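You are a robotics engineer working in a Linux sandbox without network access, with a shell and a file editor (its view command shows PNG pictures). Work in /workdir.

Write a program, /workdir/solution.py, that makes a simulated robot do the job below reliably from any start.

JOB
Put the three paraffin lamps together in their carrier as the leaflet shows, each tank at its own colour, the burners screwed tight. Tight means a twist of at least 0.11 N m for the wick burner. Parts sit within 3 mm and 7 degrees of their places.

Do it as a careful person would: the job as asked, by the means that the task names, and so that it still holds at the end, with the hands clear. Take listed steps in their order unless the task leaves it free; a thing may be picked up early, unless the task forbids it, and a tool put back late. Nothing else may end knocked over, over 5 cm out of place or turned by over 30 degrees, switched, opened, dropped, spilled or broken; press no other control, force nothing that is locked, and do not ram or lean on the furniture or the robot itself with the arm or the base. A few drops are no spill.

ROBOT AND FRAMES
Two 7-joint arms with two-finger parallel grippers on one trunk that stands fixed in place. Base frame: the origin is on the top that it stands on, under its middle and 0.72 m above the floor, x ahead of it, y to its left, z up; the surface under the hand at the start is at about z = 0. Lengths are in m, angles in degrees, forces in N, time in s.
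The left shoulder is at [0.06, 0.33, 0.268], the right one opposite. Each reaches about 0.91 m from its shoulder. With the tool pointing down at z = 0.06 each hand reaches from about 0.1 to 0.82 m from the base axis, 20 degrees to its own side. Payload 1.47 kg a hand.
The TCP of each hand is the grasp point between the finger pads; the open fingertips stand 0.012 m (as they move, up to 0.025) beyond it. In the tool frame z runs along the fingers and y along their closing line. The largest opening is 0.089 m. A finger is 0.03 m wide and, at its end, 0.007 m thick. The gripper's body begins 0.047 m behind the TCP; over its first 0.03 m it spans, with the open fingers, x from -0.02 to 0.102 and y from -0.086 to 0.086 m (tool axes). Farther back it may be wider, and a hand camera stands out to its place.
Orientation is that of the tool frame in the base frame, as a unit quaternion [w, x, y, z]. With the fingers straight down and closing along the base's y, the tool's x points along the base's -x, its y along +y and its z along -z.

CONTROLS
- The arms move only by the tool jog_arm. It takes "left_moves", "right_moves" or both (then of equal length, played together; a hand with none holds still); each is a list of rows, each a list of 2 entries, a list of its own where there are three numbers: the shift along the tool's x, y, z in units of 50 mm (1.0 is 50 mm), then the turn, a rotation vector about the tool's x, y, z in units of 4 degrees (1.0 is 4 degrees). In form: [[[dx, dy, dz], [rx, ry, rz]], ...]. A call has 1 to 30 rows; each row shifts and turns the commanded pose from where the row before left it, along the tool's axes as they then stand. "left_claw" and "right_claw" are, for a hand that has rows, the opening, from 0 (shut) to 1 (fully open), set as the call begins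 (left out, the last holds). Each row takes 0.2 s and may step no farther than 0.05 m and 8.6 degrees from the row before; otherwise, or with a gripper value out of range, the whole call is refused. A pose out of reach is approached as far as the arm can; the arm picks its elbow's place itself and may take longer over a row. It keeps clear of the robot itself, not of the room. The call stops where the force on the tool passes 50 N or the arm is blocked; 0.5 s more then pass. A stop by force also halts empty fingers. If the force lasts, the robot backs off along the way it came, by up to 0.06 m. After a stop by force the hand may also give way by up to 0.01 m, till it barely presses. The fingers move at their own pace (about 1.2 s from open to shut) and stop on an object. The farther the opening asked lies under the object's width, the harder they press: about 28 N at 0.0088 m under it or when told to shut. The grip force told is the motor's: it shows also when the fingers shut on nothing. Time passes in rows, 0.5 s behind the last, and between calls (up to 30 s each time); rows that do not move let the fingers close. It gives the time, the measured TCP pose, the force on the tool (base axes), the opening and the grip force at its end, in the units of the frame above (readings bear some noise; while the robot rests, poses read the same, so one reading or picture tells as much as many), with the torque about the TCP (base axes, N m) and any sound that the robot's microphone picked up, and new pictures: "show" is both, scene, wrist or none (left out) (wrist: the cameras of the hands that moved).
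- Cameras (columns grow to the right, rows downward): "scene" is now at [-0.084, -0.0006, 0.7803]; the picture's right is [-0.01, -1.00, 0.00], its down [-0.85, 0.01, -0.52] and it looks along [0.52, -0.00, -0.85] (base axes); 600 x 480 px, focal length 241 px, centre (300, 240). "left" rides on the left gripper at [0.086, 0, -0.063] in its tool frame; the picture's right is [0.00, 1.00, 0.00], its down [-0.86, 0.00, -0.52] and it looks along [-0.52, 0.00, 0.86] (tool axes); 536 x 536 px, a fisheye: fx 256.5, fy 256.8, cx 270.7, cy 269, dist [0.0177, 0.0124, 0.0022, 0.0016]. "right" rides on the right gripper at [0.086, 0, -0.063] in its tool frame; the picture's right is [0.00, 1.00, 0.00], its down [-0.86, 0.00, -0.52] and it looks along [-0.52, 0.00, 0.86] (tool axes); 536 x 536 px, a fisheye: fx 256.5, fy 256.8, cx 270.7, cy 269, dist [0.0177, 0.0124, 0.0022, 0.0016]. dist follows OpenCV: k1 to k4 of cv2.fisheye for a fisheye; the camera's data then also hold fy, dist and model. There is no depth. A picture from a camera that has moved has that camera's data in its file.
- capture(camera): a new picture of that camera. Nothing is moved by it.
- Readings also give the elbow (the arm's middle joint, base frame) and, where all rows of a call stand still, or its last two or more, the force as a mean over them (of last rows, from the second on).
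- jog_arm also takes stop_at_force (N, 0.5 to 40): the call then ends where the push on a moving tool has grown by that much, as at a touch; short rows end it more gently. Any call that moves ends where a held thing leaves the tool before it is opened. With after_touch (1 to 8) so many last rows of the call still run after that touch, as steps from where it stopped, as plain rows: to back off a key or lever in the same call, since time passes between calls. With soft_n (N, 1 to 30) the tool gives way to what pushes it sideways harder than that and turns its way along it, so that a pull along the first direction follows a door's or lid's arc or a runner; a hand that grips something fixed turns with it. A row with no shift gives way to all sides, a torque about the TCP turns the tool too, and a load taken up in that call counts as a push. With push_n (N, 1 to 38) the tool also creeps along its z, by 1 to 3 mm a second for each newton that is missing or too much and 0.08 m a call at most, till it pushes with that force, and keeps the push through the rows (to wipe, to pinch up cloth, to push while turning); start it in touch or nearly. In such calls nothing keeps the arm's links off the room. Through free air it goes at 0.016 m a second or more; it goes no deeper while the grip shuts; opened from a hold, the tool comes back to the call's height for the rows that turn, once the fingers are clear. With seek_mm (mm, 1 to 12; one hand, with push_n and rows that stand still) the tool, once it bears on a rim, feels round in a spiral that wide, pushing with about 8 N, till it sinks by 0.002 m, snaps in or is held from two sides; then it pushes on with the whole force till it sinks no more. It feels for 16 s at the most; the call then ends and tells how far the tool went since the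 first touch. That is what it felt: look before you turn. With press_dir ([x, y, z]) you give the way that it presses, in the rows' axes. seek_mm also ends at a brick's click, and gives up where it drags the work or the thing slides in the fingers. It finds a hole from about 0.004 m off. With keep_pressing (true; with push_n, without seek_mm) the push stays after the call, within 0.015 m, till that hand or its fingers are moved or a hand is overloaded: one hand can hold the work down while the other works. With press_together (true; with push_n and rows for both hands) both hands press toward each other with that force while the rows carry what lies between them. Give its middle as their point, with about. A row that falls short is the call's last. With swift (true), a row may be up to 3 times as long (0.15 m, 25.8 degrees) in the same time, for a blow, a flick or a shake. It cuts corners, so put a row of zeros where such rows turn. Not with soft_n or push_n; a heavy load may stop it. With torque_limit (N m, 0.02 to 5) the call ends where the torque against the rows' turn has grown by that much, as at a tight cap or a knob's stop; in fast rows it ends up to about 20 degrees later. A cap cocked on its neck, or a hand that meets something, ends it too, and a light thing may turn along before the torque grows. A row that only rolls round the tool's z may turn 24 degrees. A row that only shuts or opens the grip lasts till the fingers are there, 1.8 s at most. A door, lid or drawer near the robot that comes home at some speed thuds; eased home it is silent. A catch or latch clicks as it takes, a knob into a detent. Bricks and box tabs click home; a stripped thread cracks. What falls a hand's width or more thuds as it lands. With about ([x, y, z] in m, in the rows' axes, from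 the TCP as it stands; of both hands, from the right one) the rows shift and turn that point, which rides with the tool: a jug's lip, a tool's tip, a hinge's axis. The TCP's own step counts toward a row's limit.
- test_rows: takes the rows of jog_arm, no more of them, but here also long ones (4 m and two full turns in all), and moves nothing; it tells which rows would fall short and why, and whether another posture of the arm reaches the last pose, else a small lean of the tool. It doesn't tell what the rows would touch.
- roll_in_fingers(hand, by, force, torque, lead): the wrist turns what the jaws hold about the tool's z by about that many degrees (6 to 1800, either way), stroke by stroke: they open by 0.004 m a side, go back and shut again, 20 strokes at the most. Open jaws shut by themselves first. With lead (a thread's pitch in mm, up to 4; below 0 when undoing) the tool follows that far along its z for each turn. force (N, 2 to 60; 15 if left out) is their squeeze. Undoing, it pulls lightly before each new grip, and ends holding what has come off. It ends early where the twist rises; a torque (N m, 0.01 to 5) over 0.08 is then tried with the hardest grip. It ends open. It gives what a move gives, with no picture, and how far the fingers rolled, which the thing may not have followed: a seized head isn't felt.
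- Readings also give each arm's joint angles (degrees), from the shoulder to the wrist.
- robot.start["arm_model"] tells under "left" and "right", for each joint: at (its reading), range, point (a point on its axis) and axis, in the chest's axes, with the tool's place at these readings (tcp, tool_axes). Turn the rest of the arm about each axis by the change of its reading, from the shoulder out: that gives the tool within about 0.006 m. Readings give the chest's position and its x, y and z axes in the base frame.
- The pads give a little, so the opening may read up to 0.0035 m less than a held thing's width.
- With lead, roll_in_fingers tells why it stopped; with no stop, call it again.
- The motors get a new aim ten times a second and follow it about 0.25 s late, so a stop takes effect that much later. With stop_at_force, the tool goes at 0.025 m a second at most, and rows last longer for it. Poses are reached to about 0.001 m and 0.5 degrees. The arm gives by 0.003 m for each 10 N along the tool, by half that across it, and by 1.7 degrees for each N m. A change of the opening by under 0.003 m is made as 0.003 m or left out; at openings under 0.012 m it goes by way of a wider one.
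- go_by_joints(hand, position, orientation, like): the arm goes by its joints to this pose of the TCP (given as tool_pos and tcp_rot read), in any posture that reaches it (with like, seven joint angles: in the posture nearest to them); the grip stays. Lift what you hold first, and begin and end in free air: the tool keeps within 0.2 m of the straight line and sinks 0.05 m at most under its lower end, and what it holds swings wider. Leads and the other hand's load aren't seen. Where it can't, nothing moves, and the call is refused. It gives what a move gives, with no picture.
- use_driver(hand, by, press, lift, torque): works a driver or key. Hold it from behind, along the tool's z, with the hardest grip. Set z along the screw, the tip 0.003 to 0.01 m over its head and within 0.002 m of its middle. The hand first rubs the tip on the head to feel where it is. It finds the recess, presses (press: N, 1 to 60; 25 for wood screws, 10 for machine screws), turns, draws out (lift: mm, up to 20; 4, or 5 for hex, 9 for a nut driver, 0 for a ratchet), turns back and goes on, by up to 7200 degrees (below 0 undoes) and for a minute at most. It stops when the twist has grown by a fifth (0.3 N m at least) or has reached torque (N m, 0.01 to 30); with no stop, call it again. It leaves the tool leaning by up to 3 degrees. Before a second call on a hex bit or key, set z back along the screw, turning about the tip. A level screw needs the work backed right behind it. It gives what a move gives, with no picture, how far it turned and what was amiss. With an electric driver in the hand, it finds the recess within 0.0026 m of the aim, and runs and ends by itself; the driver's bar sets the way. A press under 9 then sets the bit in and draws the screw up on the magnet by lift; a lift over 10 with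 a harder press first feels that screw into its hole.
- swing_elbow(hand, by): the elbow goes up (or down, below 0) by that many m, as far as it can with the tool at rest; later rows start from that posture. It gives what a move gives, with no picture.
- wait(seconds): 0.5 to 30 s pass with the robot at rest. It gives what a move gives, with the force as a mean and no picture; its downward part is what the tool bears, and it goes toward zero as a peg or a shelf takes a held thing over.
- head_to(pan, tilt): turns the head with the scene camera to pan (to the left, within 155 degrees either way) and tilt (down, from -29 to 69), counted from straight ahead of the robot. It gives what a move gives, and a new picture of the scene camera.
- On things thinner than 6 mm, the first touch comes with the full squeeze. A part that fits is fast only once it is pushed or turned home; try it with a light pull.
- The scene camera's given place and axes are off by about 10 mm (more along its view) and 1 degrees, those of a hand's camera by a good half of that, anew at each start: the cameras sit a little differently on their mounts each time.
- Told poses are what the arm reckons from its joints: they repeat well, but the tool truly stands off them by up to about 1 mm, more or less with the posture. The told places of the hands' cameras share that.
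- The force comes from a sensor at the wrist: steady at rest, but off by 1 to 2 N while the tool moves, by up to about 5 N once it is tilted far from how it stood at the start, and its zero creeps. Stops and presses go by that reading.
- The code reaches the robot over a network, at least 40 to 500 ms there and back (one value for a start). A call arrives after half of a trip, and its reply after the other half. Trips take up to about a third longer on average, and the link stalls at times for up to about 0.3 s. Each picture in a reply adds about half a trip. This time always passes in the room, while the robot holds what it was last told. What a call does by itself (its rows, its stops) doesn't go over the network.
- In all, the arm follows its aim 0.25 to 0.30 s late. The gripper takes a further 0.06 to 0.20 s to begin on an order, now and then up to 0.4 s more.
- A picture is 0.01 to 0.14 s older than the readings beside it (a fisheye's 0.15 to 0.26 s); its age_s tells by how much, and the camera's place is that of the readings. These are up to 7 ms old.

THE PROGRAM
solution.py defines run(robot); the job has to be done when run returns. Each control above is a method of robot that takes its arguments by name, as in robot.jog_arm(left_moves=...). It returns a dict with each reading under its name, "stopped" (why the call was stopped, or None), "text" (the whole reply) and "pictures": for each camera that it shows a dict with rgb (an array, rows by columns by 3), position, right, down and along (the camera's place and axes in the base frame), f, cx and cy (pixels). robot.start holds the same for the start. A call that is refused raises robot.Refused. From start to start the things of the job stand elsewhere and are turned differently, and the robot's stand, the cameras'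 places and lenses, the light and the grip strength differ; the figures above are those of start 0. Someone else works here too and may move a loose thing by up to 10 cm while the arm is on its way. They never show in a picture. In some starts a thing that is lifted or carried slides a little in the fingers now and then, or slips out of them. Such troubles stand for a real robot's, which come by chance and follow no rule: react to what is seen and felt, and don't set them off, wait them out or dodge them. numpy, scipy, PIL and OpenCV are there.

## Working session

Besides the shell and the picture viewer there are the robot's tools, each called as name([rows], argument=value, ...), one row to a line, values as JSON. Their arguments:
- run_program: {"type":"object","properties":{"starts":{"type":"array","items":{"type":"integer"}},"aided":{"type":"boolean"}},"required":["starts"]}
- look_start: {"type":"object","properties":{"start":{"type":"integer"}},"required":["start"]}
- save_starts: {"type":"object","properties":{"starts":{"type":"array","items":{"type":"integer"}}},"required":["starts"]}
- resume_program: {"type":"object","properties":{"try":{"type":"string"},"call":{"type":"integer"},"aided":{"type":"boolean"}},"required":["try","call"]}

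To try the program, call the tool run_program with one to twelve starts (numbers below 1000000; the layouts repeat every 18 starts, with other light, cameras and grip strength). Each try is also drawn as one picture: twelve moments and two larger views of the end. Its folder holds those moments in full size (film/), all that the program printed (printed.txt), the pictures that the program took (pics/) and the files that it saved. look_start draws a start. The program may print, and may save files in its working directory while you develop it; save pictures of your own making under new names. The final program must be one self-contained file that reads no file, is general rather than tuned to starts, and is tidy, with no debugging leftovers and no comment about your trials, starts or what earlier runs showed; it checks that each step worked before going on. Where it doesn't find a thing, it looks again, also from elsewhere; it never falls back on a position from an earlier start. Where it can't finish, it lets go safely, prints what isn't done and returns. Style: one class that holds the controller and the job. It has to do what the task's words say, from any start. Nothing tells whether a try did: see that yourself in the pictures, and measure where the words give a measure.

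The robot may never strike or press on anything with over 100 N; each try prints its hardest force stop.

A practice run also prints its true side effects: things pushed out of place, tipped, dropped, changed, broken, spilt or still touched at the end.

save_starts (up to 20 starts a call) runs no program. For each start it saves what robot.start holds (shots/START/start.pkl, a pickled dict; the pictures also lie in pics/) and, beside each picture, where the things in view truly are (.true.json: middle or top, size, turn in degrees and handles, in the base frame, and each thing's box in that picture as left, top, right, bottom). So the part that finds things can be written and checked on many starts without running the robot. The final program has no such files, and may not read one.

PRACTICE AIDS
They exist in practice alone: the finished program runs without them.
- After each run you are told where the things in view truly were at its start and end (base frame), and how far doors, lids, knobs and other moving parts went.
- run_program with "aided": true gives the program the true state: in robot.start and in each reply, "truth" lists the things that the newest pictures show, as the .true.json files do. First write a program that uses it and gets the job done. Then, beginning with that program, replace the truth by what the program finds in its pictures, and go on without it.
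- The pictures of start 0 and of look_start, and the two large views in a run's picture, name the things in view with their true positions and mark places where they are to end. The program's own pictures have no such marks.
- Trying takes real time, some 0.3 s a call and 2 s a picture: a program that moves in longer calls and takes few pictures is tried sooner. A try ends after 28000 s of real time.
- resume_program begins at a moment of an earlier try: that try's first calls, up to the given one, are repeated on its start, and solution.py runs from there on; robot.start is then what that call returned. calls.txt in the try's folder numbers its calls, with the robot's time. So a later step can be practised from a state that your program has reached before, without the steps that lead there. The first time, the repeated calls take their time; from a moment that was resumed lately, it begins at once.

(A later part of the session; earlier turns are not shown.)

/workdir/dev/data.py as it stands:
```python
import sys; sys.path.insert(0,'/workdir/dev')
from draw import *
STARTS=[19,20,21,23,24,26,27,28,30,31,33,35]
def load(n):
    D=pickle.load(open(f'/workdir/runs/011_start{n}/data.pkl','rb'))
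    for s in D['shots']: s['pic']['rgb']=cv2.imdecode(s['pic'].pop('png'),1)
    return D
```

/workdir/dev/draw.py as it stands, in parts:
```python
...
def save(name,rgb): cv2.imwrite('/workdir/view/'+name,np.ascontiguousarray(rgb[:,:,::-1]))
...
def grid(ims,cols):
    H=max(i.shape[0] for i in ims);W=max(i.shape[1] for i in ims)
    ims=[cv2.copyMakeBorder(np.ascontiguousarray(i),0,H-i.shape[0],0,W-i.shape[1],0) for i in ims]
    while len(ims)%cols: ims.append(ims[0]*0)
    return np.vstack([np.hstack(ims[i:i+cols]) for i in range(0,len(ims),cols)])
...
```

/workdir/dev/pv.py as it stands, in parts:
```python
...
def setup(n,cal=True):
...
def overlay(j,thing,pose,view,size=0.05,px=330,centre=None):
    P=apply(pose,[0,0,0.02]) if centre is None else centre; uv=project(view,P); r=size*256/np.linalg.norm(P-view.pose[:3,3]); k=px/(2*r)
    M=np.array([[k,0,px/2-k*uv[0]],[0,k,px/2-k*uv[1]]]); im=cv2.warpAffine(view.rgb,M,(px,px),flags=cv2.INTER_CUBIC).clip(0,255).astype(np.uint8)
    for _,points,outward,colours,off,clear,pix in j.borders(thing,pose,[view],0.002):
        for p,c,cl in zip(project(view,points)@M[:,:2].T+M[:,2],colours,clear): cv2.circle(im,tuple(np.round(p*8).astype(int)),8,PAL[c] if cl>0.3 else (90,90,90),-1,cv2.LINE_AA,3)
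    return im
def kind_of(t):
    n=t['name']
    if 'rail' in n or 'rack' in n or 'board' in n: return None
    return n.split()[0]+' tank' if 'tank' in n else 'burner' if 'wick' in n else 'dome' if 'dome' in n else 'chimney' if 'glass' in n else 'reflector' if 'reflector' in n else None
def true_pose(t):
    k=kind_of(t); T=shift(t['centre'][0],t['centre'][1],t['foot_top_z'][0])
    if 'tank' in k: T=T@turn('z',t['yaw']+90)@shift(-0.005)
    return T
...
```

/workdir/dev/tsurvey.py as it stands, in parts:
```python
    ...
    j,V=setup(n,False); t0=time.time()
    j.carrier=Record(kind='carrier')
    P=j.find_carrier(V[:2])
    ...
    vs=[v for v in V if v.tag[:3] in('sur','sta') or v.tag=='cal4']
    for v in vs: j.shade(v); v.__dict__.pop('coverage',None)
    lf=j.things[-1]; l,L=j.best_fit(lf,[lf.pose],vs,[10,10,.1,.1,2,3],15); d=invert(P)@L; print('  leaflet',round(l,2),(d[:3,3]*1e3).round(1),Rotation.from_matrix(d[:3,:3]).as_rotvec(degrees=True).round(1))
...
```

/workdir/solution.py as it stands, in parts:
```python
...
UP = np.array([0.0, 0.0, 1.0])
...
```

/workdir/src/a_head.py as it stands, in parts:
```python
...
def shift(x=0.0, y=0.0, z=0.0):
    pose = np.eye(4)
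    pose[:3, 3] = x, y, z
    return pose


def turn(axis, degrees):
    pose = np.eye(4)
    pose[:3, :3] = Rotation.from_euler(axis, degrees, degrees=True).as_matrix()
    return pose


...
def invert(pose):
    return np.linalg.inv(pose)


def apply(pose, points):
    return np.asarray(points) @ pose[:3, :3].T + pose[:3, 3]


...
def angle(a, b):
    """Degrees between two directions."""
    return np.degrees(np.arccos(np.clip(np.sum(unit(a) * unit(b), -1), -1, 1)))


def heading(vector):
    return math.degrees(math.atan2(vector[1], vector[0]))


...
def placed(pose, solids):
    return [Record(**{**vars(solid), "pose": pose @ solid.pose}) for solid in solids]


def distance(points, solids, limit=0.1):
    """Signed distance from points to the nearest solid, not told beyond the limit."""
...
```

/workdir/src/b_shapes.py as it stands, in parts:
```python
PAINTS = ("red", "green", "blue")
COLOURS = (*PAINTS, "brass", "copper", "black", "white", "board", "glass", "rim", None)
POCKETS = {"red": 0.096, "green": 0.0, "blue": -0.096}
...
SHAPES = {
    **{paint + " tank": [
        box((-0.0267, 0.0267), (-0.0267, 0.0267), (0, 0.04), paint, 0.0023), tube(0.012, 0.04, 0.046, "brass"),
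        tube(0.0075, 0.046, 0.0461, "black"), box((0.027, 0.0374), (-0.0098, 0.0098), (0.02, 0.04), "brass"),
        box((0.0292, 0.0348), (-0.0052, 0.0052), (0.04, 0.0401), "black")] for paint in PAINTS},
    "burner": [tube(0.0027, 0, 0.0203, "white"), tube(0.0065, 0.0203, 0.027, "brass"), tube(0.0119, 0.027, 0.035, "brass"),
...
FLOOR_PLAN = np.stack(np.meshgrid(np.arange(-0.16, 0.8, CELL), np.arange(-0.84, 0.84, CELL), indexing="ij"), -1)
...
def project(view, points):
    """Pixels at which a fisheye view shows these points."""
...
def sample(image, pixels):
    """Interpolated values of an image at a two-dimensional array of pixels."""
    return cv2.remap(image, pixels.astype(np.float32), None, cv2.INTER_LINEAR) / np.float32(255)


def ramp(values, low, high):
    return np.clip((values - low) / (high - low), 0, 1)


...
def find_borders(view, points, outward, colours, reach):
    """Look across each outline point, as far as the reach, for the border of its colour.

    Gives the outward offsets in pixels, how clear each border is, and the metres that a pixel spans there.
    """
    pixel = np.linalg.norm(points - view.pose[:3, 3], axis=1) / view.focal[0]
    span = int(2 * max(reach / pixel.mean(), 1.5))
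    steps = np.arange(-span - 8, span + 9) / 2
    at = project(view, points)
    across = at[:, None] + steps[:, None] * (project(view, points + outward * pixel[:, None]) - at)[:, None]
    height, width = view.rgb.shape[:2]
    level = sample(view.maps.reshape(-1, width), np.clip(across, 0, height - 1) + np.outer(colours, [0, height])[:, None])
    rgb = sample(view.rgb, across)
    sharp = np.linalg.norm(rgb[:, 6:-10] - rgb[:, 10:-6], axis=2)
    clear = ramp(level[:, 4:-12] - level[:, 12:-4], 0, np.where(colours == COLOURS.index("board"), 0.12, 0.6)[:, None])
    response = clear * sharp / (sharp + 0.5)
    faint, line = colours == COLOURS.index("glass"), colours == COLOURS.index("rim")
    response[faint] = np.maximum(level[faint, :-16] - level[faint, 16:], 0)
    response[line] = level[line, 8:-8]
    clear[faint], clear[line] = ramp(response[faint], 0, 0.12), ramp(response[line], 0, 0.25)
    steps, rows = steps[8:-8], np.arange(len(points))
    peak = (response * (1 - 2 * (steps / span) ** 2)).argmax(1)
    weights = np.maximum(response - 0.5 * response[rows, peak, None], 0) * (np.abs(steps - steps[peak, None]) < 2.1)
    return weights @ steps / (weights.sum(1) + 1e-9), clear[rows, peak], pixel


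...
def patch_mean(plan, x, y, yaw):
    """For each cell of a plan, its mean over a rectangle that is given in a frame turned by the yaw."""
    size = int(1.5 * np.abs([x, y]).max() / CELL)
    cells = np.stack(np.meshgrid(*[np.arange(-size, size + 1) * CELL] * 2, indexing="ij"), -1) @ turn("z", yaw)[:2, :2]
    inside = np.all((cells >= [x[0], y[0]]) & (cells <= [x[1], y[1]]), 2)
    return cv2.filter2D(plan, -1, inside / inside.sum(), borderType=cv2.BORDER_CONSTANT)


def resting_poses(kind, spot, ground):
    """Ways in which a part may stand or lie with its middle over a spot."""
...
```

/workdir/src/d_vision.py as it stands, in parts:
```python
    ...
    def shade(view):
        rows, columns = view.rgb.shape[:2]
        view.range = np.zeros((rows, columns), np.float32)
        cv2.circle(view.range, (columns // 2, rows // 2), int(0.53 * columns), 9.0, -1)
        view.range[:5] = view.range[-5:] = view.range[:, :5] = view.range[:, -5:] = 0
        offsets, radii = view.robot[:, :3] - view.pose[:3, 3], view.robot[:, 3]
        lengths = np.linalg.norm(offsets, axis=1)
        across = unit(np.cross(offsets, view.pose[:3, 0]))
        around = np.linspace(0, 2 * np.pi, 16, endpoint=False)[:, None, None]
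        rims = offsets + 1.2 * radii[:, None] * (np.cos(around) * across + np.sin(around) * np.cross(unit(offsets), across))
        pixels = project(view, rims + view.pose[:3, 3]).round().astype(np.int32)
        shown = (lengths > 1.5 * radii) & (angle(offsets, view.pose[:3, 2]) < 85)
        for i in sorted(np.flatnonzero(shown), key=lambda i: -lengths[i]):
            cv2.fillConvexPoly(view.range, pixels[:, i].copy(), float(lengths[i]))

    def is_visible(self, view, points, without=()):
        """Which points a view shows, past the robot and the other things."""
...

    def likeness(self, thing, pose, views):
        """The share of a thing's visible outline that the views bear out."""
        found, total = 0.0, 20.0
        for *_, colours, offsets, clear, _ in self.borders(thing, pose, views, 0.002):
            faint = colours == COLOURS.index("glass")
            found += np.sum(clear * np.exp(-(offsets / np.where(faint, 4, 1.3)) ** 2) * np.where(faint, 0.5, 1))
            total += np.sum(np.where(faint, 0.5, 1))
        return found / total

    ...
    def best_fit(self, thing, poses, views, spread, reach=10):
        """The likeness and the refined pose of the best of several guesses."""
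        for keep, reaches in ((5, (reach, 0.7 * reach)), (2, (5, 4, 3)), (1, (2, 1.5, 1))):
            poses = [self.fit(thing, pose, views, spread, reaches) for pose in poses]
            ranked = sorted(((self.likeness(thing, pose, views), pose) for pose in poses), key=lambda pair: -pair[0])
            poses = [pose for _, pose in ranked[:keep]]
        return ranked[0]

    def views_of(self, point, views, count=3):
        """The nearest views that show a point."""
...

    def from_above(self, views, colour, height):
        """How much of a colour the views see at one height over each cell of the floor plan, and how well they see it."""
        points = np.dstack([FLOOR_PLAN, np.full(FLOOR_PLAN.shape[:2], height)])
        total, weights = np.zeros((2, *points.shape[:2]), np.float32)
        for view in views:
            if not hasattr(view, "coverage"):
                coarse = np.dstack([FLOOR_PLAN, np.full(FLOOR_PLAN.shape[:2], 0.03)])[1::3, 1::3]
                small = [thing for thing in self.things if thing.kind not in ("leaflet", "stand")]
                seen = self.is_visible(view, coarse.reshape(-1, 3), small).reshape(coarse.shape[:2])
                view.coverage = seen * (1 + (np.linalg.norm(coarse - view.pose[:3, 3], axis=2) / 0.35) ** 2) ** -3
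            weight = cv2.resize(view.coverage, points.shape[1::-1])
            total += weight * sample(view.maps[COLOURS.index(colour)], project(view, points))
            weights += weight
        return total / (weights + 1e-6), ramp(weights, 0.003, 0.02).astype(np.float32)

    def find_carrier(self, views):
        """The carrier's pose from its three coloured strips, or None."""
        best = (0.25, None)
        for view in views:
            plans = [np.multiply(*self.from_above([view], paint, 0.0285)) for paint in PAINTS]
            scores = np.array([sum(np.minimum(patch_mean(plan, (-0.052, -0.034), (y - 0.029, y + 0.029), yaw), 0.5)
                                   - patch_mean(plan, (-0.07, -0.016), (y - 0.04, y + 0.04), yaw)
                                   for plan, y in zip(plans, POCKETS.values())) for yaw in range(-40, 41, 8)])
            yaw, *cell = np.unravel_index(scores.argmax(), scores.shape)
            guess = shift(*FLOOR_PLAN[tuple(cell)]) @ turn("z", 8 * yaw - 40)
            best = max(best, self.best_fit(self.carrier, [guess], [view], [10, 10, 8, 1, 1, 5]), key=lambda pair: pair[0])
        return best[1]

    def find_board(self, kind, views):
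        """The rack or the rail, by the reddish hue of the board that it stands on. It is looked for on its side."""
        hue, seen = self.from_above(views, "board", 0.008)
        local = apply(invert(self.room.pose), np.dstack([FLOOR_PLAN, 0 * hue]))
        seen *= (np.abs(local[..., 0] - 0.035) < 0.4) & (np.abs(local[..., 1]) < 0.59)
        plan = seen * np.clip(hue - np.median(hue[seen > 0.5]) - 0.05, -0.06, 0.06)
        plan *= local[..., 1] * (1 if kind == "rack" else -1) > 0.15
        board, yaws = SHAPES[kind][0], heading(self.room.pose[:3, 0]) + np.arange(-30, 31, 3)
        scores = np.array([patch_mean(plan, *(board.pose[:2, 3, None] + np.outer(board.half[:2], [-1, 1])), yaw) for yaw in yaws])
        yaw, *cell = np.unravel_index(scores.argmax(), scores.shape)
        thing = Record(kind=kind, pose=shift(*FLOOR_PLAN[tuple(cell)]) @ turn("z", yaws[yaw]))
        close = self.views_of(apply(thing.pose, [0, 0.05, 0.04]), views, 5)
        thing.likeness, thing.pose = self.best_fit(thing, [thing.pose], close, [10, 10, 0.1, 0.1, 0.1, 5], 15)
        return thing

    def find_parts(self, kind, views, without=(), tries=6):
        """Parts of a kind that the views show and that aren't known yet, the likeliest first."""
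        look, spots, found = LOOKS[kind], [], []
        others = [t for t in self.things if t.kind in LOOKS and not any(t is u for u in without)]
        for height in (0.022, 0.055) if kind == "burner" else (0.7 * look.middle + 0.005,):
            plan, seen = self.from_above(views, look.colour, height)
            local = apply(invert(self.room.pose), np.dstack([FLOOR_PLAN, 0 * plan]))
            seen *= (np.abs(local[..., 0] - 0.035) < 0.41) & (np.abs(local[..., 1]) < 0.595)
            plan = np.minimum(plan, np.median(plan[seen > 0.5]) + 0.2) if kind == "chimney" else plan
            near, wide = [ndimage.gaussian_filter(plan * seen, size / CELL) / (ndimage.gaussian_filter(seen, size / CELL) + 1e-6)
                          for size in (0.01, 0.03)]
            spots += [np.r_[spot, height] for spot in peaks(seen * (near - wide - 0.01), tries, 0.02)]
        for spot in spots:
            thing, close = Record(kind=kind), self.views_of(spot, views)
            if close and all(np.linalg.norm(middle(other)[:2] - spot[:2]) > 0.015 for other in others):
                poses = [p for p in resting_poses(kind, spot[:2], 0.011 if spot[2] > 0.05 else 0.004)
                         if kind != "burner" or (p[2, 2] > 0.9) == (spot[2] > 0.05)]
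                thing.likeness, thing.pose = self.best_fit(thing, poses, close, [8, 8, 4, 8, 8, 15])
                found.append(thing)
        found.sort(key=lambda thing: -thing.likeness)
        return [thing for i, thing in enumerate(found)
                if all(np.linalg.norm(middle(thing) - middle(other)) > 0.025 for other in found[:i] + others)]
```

View /workdir/view/a.png

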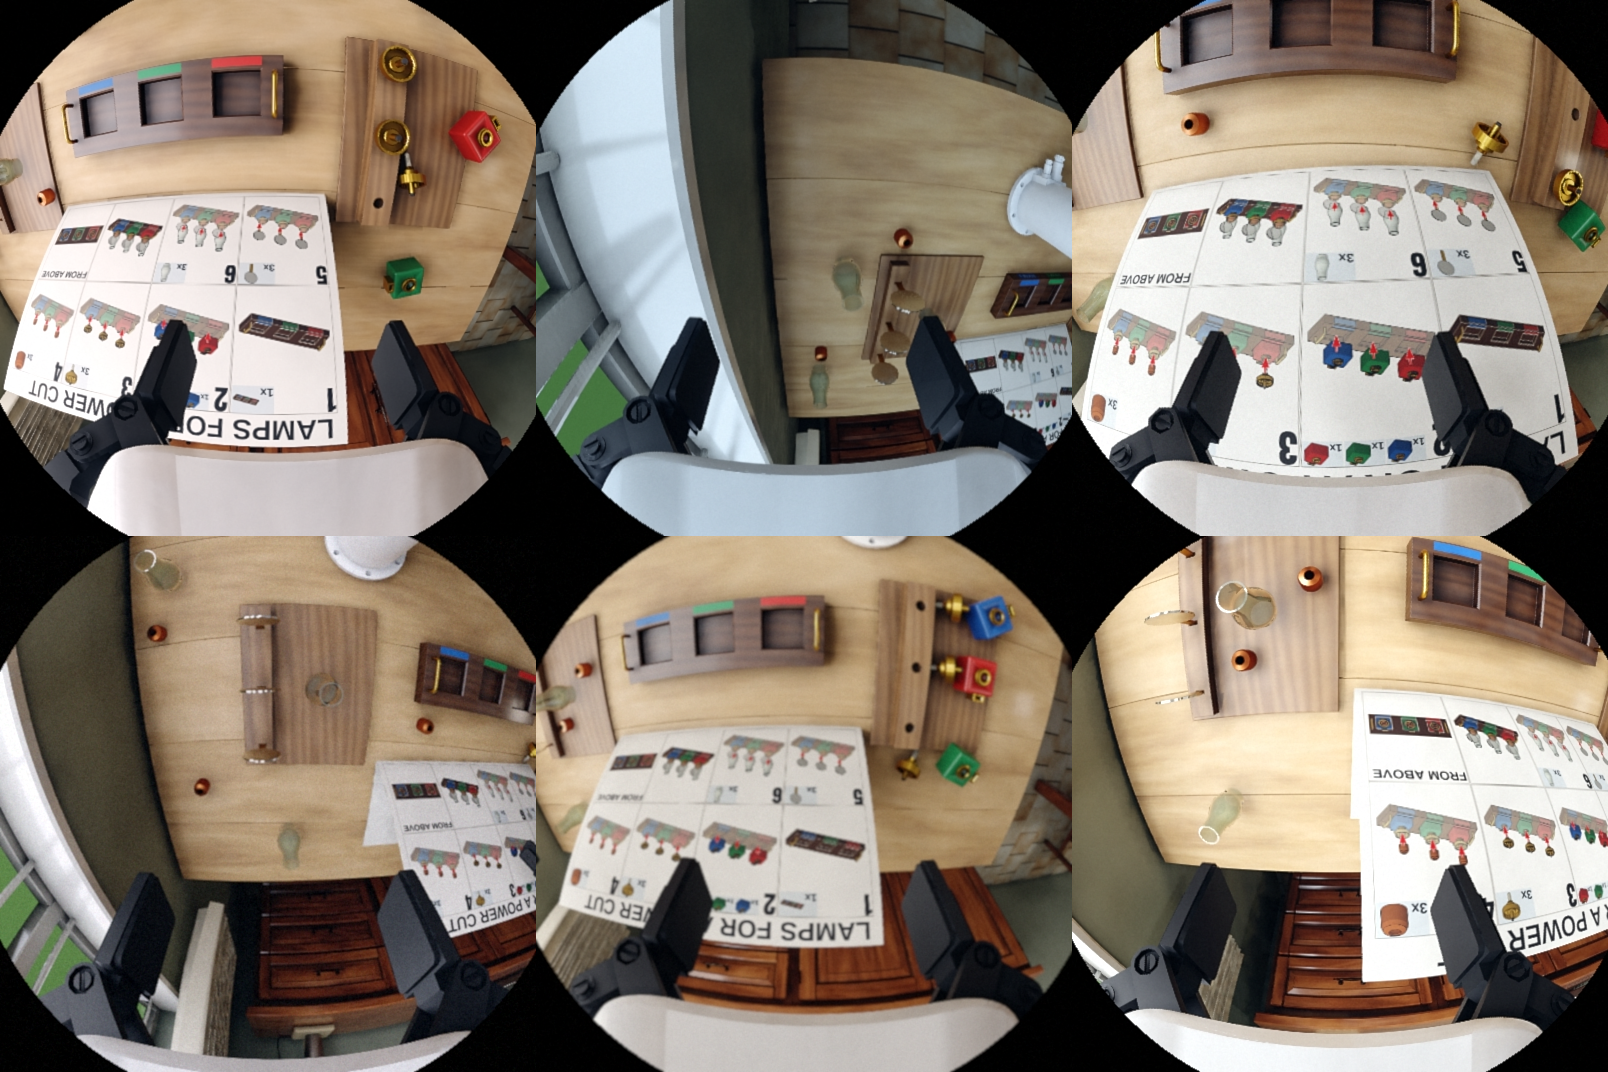

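```bash
cd /workdir; python - <<'EOF'
s=open('src/b_shapes.py').read()
s=s.replace('''    clear = ramp(level[:, 4:-12] - level[:, 12:-4], 0, np.where(colours == COLOURS.index("board"), 0.12, 0.6)[:, None])''','''    drop = np.maximum(level[:, 4:-12], level[:, 6:-10]) - np.minimum(level[:, 10:-6], level[:, 12:-4])
    clear = ramp(drop, 0, np.where(colours == COLOURS.index("board"), 0.12, 0.6)[:, None])''')
open('src/b_shapes.py','w').write(s)
s=open('src/d_vision.py').read()
s=s.replace('''    def likeness(self, thing, pose, views):
        """The share of a thing's visible outline that the views bear out."""
        found, total = 0.0, 20.0''','''    def likeness(self, thing, pose, views, doubt=20.0):
        """The share of a thing's visible outline that the views bear out. The doubt counts as so many points missed."""
        found, total = 0.0, doubt''')
s=s.replace('''            ranked = sorted(((self.likeness(thing, pose, views), pose) for pose in poses), key=lambda pair: -pair[0])
            poses = [pose for _, pose in ranked[:keep]]
        return ranked[0]''','''            poses = sorted(poses, key=lambda pose: -self.likeness(thing, pose, views, 150 * len(views)))[:keep]
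        return self.likeness(thing, poses[0], views), poses[0]''')
old=s[s.index("        best = (0.25, None)"):s.index("    def find_board")]
new='''        found = []
        for view in views:
            plans = [np.multiply(*self.from_above([view], paint, 0.0285)) for paint in PAINTS]
            scores = np.array([sum(np.minimum(patch_mean(plan, (-0.052, -0.034), (y - 0.029, y + 0.029), yaw), 0.5)
                                   - patch_mean(plan, (-0.07, -0.016), (y - 0.04, y + 0.04), yaw)
                                   for plan, y in zip(plans, POCKETS.values())) for yaw in range(-40, 41, 8)])
            yaw, *cell = np.unravel_index(scores.argmax(), scores.shape)
            guess = shift(*FLOOR_PLAN[tuple(cell)]) @ turn("z", 8 * yaw - 40)
            likeness, pose = self.best_fit(self.carrier, [guess], [view], [10, 10, 0.3, 0.1, 0.1, 5])
            if likeness > 0.25 and scores.max() > 0.35:
                found.append((np.linalg.norm(pose[:3, 3] - view.pose[:3, 3]) - likeness, pose))
        return min(found, key=lambda pair: pair[0])[1] if found else None

'''
s=s.replace(old,new)
old=s[s.index("    def from_above"):s.index("    def find_carrier")]
new='''    def from_above(self, views, colour, height):
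        """How much of a colour the views see at one height over each cell of the floor plan, and how well they see it."""
        points = np.dstack([FLOOR_PLAN, np.full(FLOOR_PLAN.shape[:2], height)])
        total, weights = np.zeros((2, *points.shape[:2]), np.float32)
        for view in views:
            if view.coverage is None:
                eye, coarse = view.pose[:3, 3], (points * [1, 1, 0] + 0.03 * UP)[1::3, 1::3]
                small = [thing for thing in self.things if thing.kind not in ("leaflet", "stand")]
                seen = self.is_visible(view, coarse.reshape(-1, 3), small).reshape(coarse.shape[:2])
                seen &= self.on_table(eye + (coarse - eye) * eye[2] / (eye[2] - 0.03))
                view.coverage = seen * (1 + (np.linalg.norm(coarse - eye, axis=2) / 0.35) ** 2) ** -3
            weight = cv2.resize(view.coverage, points.shape[1::-1])
            total += weight * sample(view.maps[COLOURS.index(colour)], project(view, points))
            weights += weight
        return total / (weights + 1e-6), ramp(weights, 0.003, 0.02)

    def on_table(self, points):
        if self.room.pose is None:
            return np.ones(points.shape[:-1], bool)
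        return np.all(np.abs(apply(invert(self.room.pose), points)[..., :2] - [0.035, 0]) < [0.41, 0.595], -1)

'''
s=s.replace(old,new)
s=s.replace("        seen *= (np.abs(local[..., 0] - 0.035) < 0.4) & (np.abs(local[..., 1]) < 0.59)\n","")
old=s[s.index("            local = apply(invert(self.room.pose), np.dstack([FLOOR_PLAN, 0 * plan]))"):s.index("            near, wide =")]
new='''            if kind == "chimney":
                tinted = [t for t in self.things if t.kind in ("carrier", "leaflet", "burner") or t.kind.endswith("tank")]
                solids = [solid for thing in tinted for solid in placed(thing.pose, SHAPES[thing.kind])]
                seen *= distance(np.dstack([FLOOR_PLAN, 0 * plan + 0.01]), solids) > 0.012
'''
s=s.replace(old,new)
s=s.replace('''        rows, columns = view.rgb.shape[:2]
        view.range =''','''        rows, columns = view.rgb.shape[:2]
        view.coverage = None
        view.range =''')
open('src/d_vision.py','w').write(s)
s=open('dev/tsurvey.py').read()
s=s.replace("j.carrier=Record(kind='carrier')","j.carrier=Record(kind='carrier'); j.room=Record(pose=None)").replace("; v.__dict__.pop('coverage',None)","")
open('dev/tsurvey.py','w').write(s)
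EOF
cd dev; export OMP_NUM_THREADS=1 OPENBLAS_NUM_THREADS=1; python tsurvey.py 19 20 21 23 24 26 > /tmp/o1 2>&1 & python tsurvey.py 27 28 30 31 33 35 > /tmp/o2 2>&1; wait; cat /tmp/o1 /tmp/o2 | grep -v "cal \|rail\|dome.*e[0-4] .*e[0-4] .*e[0-4] " | cut -c1-150
```

```text
== 19 carrier [ 9.5 -2.3 -0.1] -0.2 0.7
  leaflet 0.6 [130.3  -1.    0. ] [-0.5  1.  -0.6]
   rack [0.044 0.276] 0.3 0.33 1.4
   red tank  | 0.37 e5 t82/0 y-127 | 0.23 e454 t86/0 3.2
   green tank  | !!0.39 e13 t90/11 y89 | 0.14 e444 t106/11 4.7
   blue tank  | !!0.31 e18 t89/0 y165 | 0.19 e470 t83/0 6.3
   burner  | 0.44 e9 t10/0 | 0.35 e9 t57/74 | !!0.30 e103 t50/0 | !!0.28 e7 t67/62 | 0.23 e248 t69/74 8.2
   chimney  | 0.81 e2 t1/0 | !!0.50 e611 t102/0 | !!0.48 e682 t106/0 | 0.38 e632 t9/0 | 0.37 e680 t96/0 11.5
== 20 carrier [-6.8 -7.6  0. ] 0.3 0.7
  leaflet 0.83 [129.    2.3   0.4] [ 0.1  0.4 -0.3]
   rack [0.04 0.28] -0.5 0.62 1.4
   red tank  | 0.56 e11 t84/0 y-1 | 0.27 e408 t29/0 3.2
   green tank  | 0.66 e9 t81/0 y168 | 0.22 e531 t85/0 4.6
   blue tank  | 0.64 e11 t76/0 y82 | 0.39 e526 t92/0 6.1
   burner  | 0.76 e6 t62/62 | 0.72 e4 t2/0 | 0.56 e6 t60/62 | 0.19 e151 t88/62 | 0.13 e102 t28/0 8.0
   chimney  | 0.78 e1 t1/0 | 0.68 e2 t1/0 | !!0.60 e791 t109/0 | 0.59 e273 t105/0 11.2
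== 21 carrier [9.8 1.6 0. ] 1.6 0.7
  leaflet 0.79 [128.2  -0.    0.5] [ 0.  -0.2 -0. ]
   rack [0.06  0.288] -0.1 0.46 1.4
   red tank  | 0.61 e12 t85/9 y-40 | 0.22 e394 t96/9 3.2
   green tank  | 0.57 e10 t87/15 y0 | 0.49 e511 t108/15 4.7
   blue tank  | 0.52 e3 t16/12 y-1 | 0.23 e540 t81/12 6.2
   burner  | 0.68 e3 t4/0 | 0.66 e3 t4/0 | 0.61 e6 t64/62 | 0.25 e28 t8/62 | 0.21 e209 t87/0 8.7
   chimney  | 0.83 e1 t1/0 | 0.78 e2 t1/0 | 0.73 e6 t3/0 | 0.54 e812 t106/0 11.4
== 23 carrier [ 6.4 -3.5 -0.1] -0.1 0.7
  leaflet 0.8 [141.7   5.5   0.4] [ 0.2 -0.3  0.1]
   rack [0.022 0.287] -1.0 0.47 1.4
   red tank  | !!0.56 e13 t82/0 y54 3.3
   green tank  | !!0.55 e14 t101/0 y1 5.0
   blue tank  | 0.52 e11 t85/0 y141 | 0.26 e509 t85/0 6.6
   burner  | 0.71 e6 t8/0 | 0.63 e5 t75/74 | 0.60 e5 t5/0 | 0.46 e110 t151/0 | 0.23 e31 t15/74 8.6
   chimney  | 0.84 e1 t1/0 | 0.82 e1 t0/0 | 0.76 e1 t1/0 | 0.35 e405 t107/0 11.2
== 24 carrier [ -9.5 -10.7   0. ] 0.2 0.7
  leaflet 0.47 [151.1   1.4   0.1] [ 0.3 -2.6  3.1]
   rack [0.049 0.311] -3.9 0.4 1.4
   red tank  | !!0.46 e15 t104/0 y66 | 0.41 e17 t104/0 3.2
   green tank  | 0.53 e8 t98/11 y-2 | 0.21 e458 t84/11 4.9
   blue tank  | 0.42 e4 t77/0 y-67 | 0.24 e498 t84/0 6.6
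   burner  | 0.59 e5 t8/0 | 0.51 e9 t6/0 | 0.40 e9 t64/62 | 0.31 e131 t59/0 | 0.21 e24 t9/62 8.9
   chimney  | 0.87 e2 t1/0 | 0.82 e1 t1/0 | !!0.56 e698 t85/0 11.7
== 26 carrier [11.2 -9.3 -0. ] 0.6 0.7
  leaflet 0.57 [129.    0.2  -0.2] [0.2 0.1 0. ]
   rack [0.044 0.277] 1.1 0.34 1.5
   red tank  | !!0.31 e14 t81/0 y-59 | 0.25 e22 t95/0 3.3
   green tank  | 0.34 e11 t72/10 y-98 | 0.14 e446 t94/10 5.0
   blue tank  | 0.40 e10 t0/0 y0 | 0.20 e522 t15/0 6.7
   burner  | !!0.34 e18 t21/0 | 0.33 e5 t70/62 | !!0.32 e19 t6/62 | !!0.22 e11 t52/0 | 0.19 e26 t16/62 9.0
   chimney  | !!0.57 e466 t106/0 | !!0.54 e447 t94/0 | !!0.49 e645 t75/0 | 0.34 e389 t2/0 11.7
== 27 carrier [ 3.6  0.3 -0.1] 0.8 0.7
  leaflet 0.78 [129.   -0.1   0.5] [ 0.2  0.2 -0.1]
   rack [0.056 0.318] 8.2 0.63 1.4
   red tank  | !!0.53 e13 t80/0 y-56 | 0.52 e319 t98/0 3.1
   green tank  | !!0.58 e12 t87/12 y-118 | 0.22 e523 t85/12 4.7
   blue tank  | 0.57 e11 t84/0 y-101 | 0.21 e506 t81/0 6.2
   burner  | 0.74 e6 t63/62 | 0.69 e3 t1/0 | 0.65 e6 t73/75 | 0.28 e31 t9/62 | 0.21 e104 t22/0 8.2
   chimney  | 0.85 e1 t1/0 | !!0.53 e544 t86/0 | !!0.48 e625 t88/0 | 0.45 e698 t86/0 11.3
== 28 carrier [ 0.3  3.5 -0.1] -1.0 0.7
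  leaflet 0.22 [127.1   3.7   0. ] [ 0.3  1.2 -0.2]
   rack [0.043 0.292] 1.0 0.57 1.4
   red tank  | !!0.48 e12 t83/0 y-73 | 0.28 e330 t28/0 3.3
   green tank  | !!0.57 e13 t98/0 y0 4.9
   blue tank  | !!0.50 e23 t101/11 y-6 | 0.28 e547 t26/11 6.5
   burner  | 0.70 e7 t58/62 | 0.65 e6 t4/0 | 0.53 e7 t79/83 | 0.35 e154 t126/0 | 0.21 e24 t8/83 8.4
   chimney  | 0.76 e1 t1/0 | 0.74 e3 t1/0 | !!0.58 e180 t99/0 | 0.52 e579 t103/0 11.4
== 30 carrier [-3.1  3.2  0.1] -0.4 0.6
  leaflet 0.79 [138.4   0.3   0.3] [ 0.1 -0.4 -0.2]
   rack [0.039 0.279] -0.3 0.71 1.4
   red tank  | !!0.52 e13 t79/0 y63 3.1
   green tank  | 0.58 e11 t109/10 y91 | 0.18 e457 t86/10 4.7
   blue tank  | 0.50 e9 t84/0 y-119 | 0.40 e503 t105/0 6.2
   burner  | 0.71 e7 t62/62 | !!0.47 e101 t163/62 | 0.41 e5 t73/62 | !!0.37 e7 t62/62 | 0.18 e43 t39/62 8.0
   chimney  | 0.84 e2 t1/0 | 0.75 e6 t3/0 | 0.67 e1 t0/0 | 0.50 e692 t73/0 | 0.45 e265 t98/0 11.3
== 31 carrier [-2.6  0.9  0.1] 0.2 0.7
  leaflet 0.8 [127.7   0.3   0.5] [0.3 0.2 0.1]
   rack [0.034 0.3  ] -2.0 0.62 1.4
   red tank  | 0.50 e11 t86/0 y85 3.2
   green tank  | !!0.46 e13 t91/0 y3 4.8
   blue tank  | 0.56 e7 t91/12 y-132 | 0.34 e540 t86/12 6.2
   burner  | 0.67 e7 t7/0 | 0.65 e4 t77/75 | 0.64 e7 t72/75 | 0.20 e30 t18/75 | 0.07 e108 t5/75 8.1
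   chimney  | 0.92 e2 t101/98 | 0.83 e1 t0/0 | 0.82 e1 t0/0 | 0.51 e414 t105/0 11.1
== 33 carrier [ 3.2 11.5  0.1] 0.1 0.7
  leaflet 0.73 [128.6  -1.7   0.5] [ 0.1 -0.3 -0.2]
   rack [0.04  0.278] -0.8 0.54 1.3
   red tank  | !!0.61 e12 t79/0 y-170 | 0.33 e339 t87/0 3.1
   green tank  | 0.60 e3 t25/0 y2 | 0.19 e475 t92/0 4.6
   blue tank  | 0.83 e2 t1/0 y-1 | 0.28 e487 t29/0 6.2
   burner  | 0.68 e3 t2/0 | 0.66 e3 t4/0 | 0.57 e6 t61/62 | 0.21 e175 t73/62 | 0.21 e154 t10/0 8.0
   chimney  | 0.82 e1 t0/0 | 0.79 e1 t1/0 | 0.62 e5 t1/0 | 0.35 e682 t2/0 | 0.34 e605 t6/0 11.1
== 35 carrier [0.8 8.8 0.1] 0.5 0.7
  leaflet 0.71 [135.2  -2.5   0.2] [ 0.2  0.1 -0.4]
   rack [0.041 0.279] 0.6 0.47 1.4
   red tank  | !!0.63 e12 t99/16 y9 | 0.34 e373 t87/16 3.2
   green tank  | 0.52 e10 t85/8 y-74 | 0.18 e447 t93/8 4.7
   blue tank  | 0.54 e6 t78/8 y-6 | 0.29 e561 t85/8 6.3
   burner  | 0.68 e6 t4/0 | 0.66 e3 t2/0 | 0.66 e8 t60/62 | 0.33 e98 t16/62 | 0.19 e191 t66/0 8.5
   dome  | 0.73 e3 t4/0 | 0.72 e5 t6/0 | 0.67 e4 t6/0 | 0.49 e720 t94/0 | 0.44 e86 t3/0 9.4
   chimney  | 0.92 e2 t100/98 | 0.82 e3 t1/0 | 0.59 e2 t1/0 | 0.50 e469 t95/0 11.5
```

```bash
cd /workdir/dev; cat > /tmp/t7.py <<'EOF'
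import sys; sys.path.insert(0,'/workdir/dev')
from pv import *
j,V=setup(20); P=shift(*j.car[:2]); j.room=Record(kind='room',pose=P); j.things+=[Record(kind='leaflet',pose=P@shift(0.13))]
vs=[v for v in V if v.tag[:3] in('sur','sta') or v.tag=='cal4']; ims=[]
for t in [t for t in V[8].truth if 'tank' in t['name']]:
    th=Record(kind=kind_of(t)); T=true_pose(t); close=j.views_of(np.array(t['centre']),vs)
    print(th.kind,[v.tag for v in close],j.likeness(th,T,close))
    for p in list(resting_poses(th.kind,np.array(t['centre'][:2]),0.004))[:12]:
        q=j.fit(th,p,close,[8,8,4,8,8,15],(10,7)); r=j.fit(th,q,close,[8,8,4,8,8,15],(5,4,3,2,1.5,1))
        print('  ',round(heading(p[:3,0])-heading(T[:3,0])),round(j.likeness(th,q,close,450),2),round(angle(q[:3,2],UP)),round(j.likeness(th,r,close,450),2),round(j.likeness(th,r,close),2),round(angle(r[:3,2],UP)),round(heading(r[:3,0])-heading(T[:3,0])))
    l,B=j.best_fit(th,list(resting_poses(th.kind,np.array(t['centre'][:2]),0.004)),close,[8,8,4,8,8,15]); print(l,j.likeness(th,B,close,450))
    ims+=[overlay(j,th,X,v,0.06,300,np.array(t['centre'])) for X in(T,B) for v in close]
save('a.png',grid(ims,6))
EOF
python /tmp/t7.py
```

```text
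red tank ['survey2', 'survey3', 'survey1'] 0.7953898643682582
   42 0.26 4 0.42 0.66 4 9
   72 0.46 4 0.46 0.72 4 89
   102 0.46 4 0.46 0.72 4 89
   132 0.23 5 0.23 0.36 8 131
   162 0.46 4 0.46 0.72 4 179
   192 0.46 4 0.46 0.72 4 179
   222 0.23 6 0.23 0.36 8 -131
   -108 0.43 3 0.43 0.67 3 -91
   -78 0.43 3 0.43 0.67 3 -91
   -48 0.2 6 0.21 0.33 10 -40
   -18 0.57 4 0.57 0.89 3 -1
   12 0.57 3 0.57 0.89 3 -1
0.8894518837413123 0.5746664434048808
green tank ['survey1', 'survey3', 'start'] 0.7764421547687913
   -23 0.5 3 0.51 0.8 2 1
   7 0.51 2 0.51 0.8 2 1
   37 0.26 8 0.51 0.8 3 1
   67 0.38 6 0.43 0.67 3 91
   97 0.43 3 0.43 0.67 3 91
   127 0.27 13 0.43 0.67 3 91
   157 0.34 9 0.42 0.65 3 -179
   -173 0.42 3 0.42 0.65 2 -179
   -143 0.26 11 0.33 0.51 8 -167
   -113 0.39 4 0.4 0.64 2 -90
   -83 0.4 2 0.4 0.64 2 -90
   -53 0.24 10 0.41 0.64 3 -88
0.8010955969934318 0.5084268572252282
blue tank ['survey2', 'survey3', 'survey1'] 0.8203554235286276
   94 0.43 3 0.43 0.67 2 89
   124 0.26 8 0.43 0.66 2 89
   154 0.42 2 0.46 0.73 2 179
   184 0.46 2 0.46 0.73 2 179
   214 0.29 6 0.46 0.73 1 179
   244 0.45 1 0.48 0.77 2 269
   274 0.48 2 0.48 0.77 2 269
   -56 0.29 7 0.48 0.77 1 269
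   -26 0.48 4 0.55 0.86 2 -1
   4 0.55 2 0.55 0.86 2 -1
   34 0.29 8 0.29 0.45 11 27
   64 0.39 4 0.43 0.67 2 89
0.8617839205701038 0.5488049629306235
```

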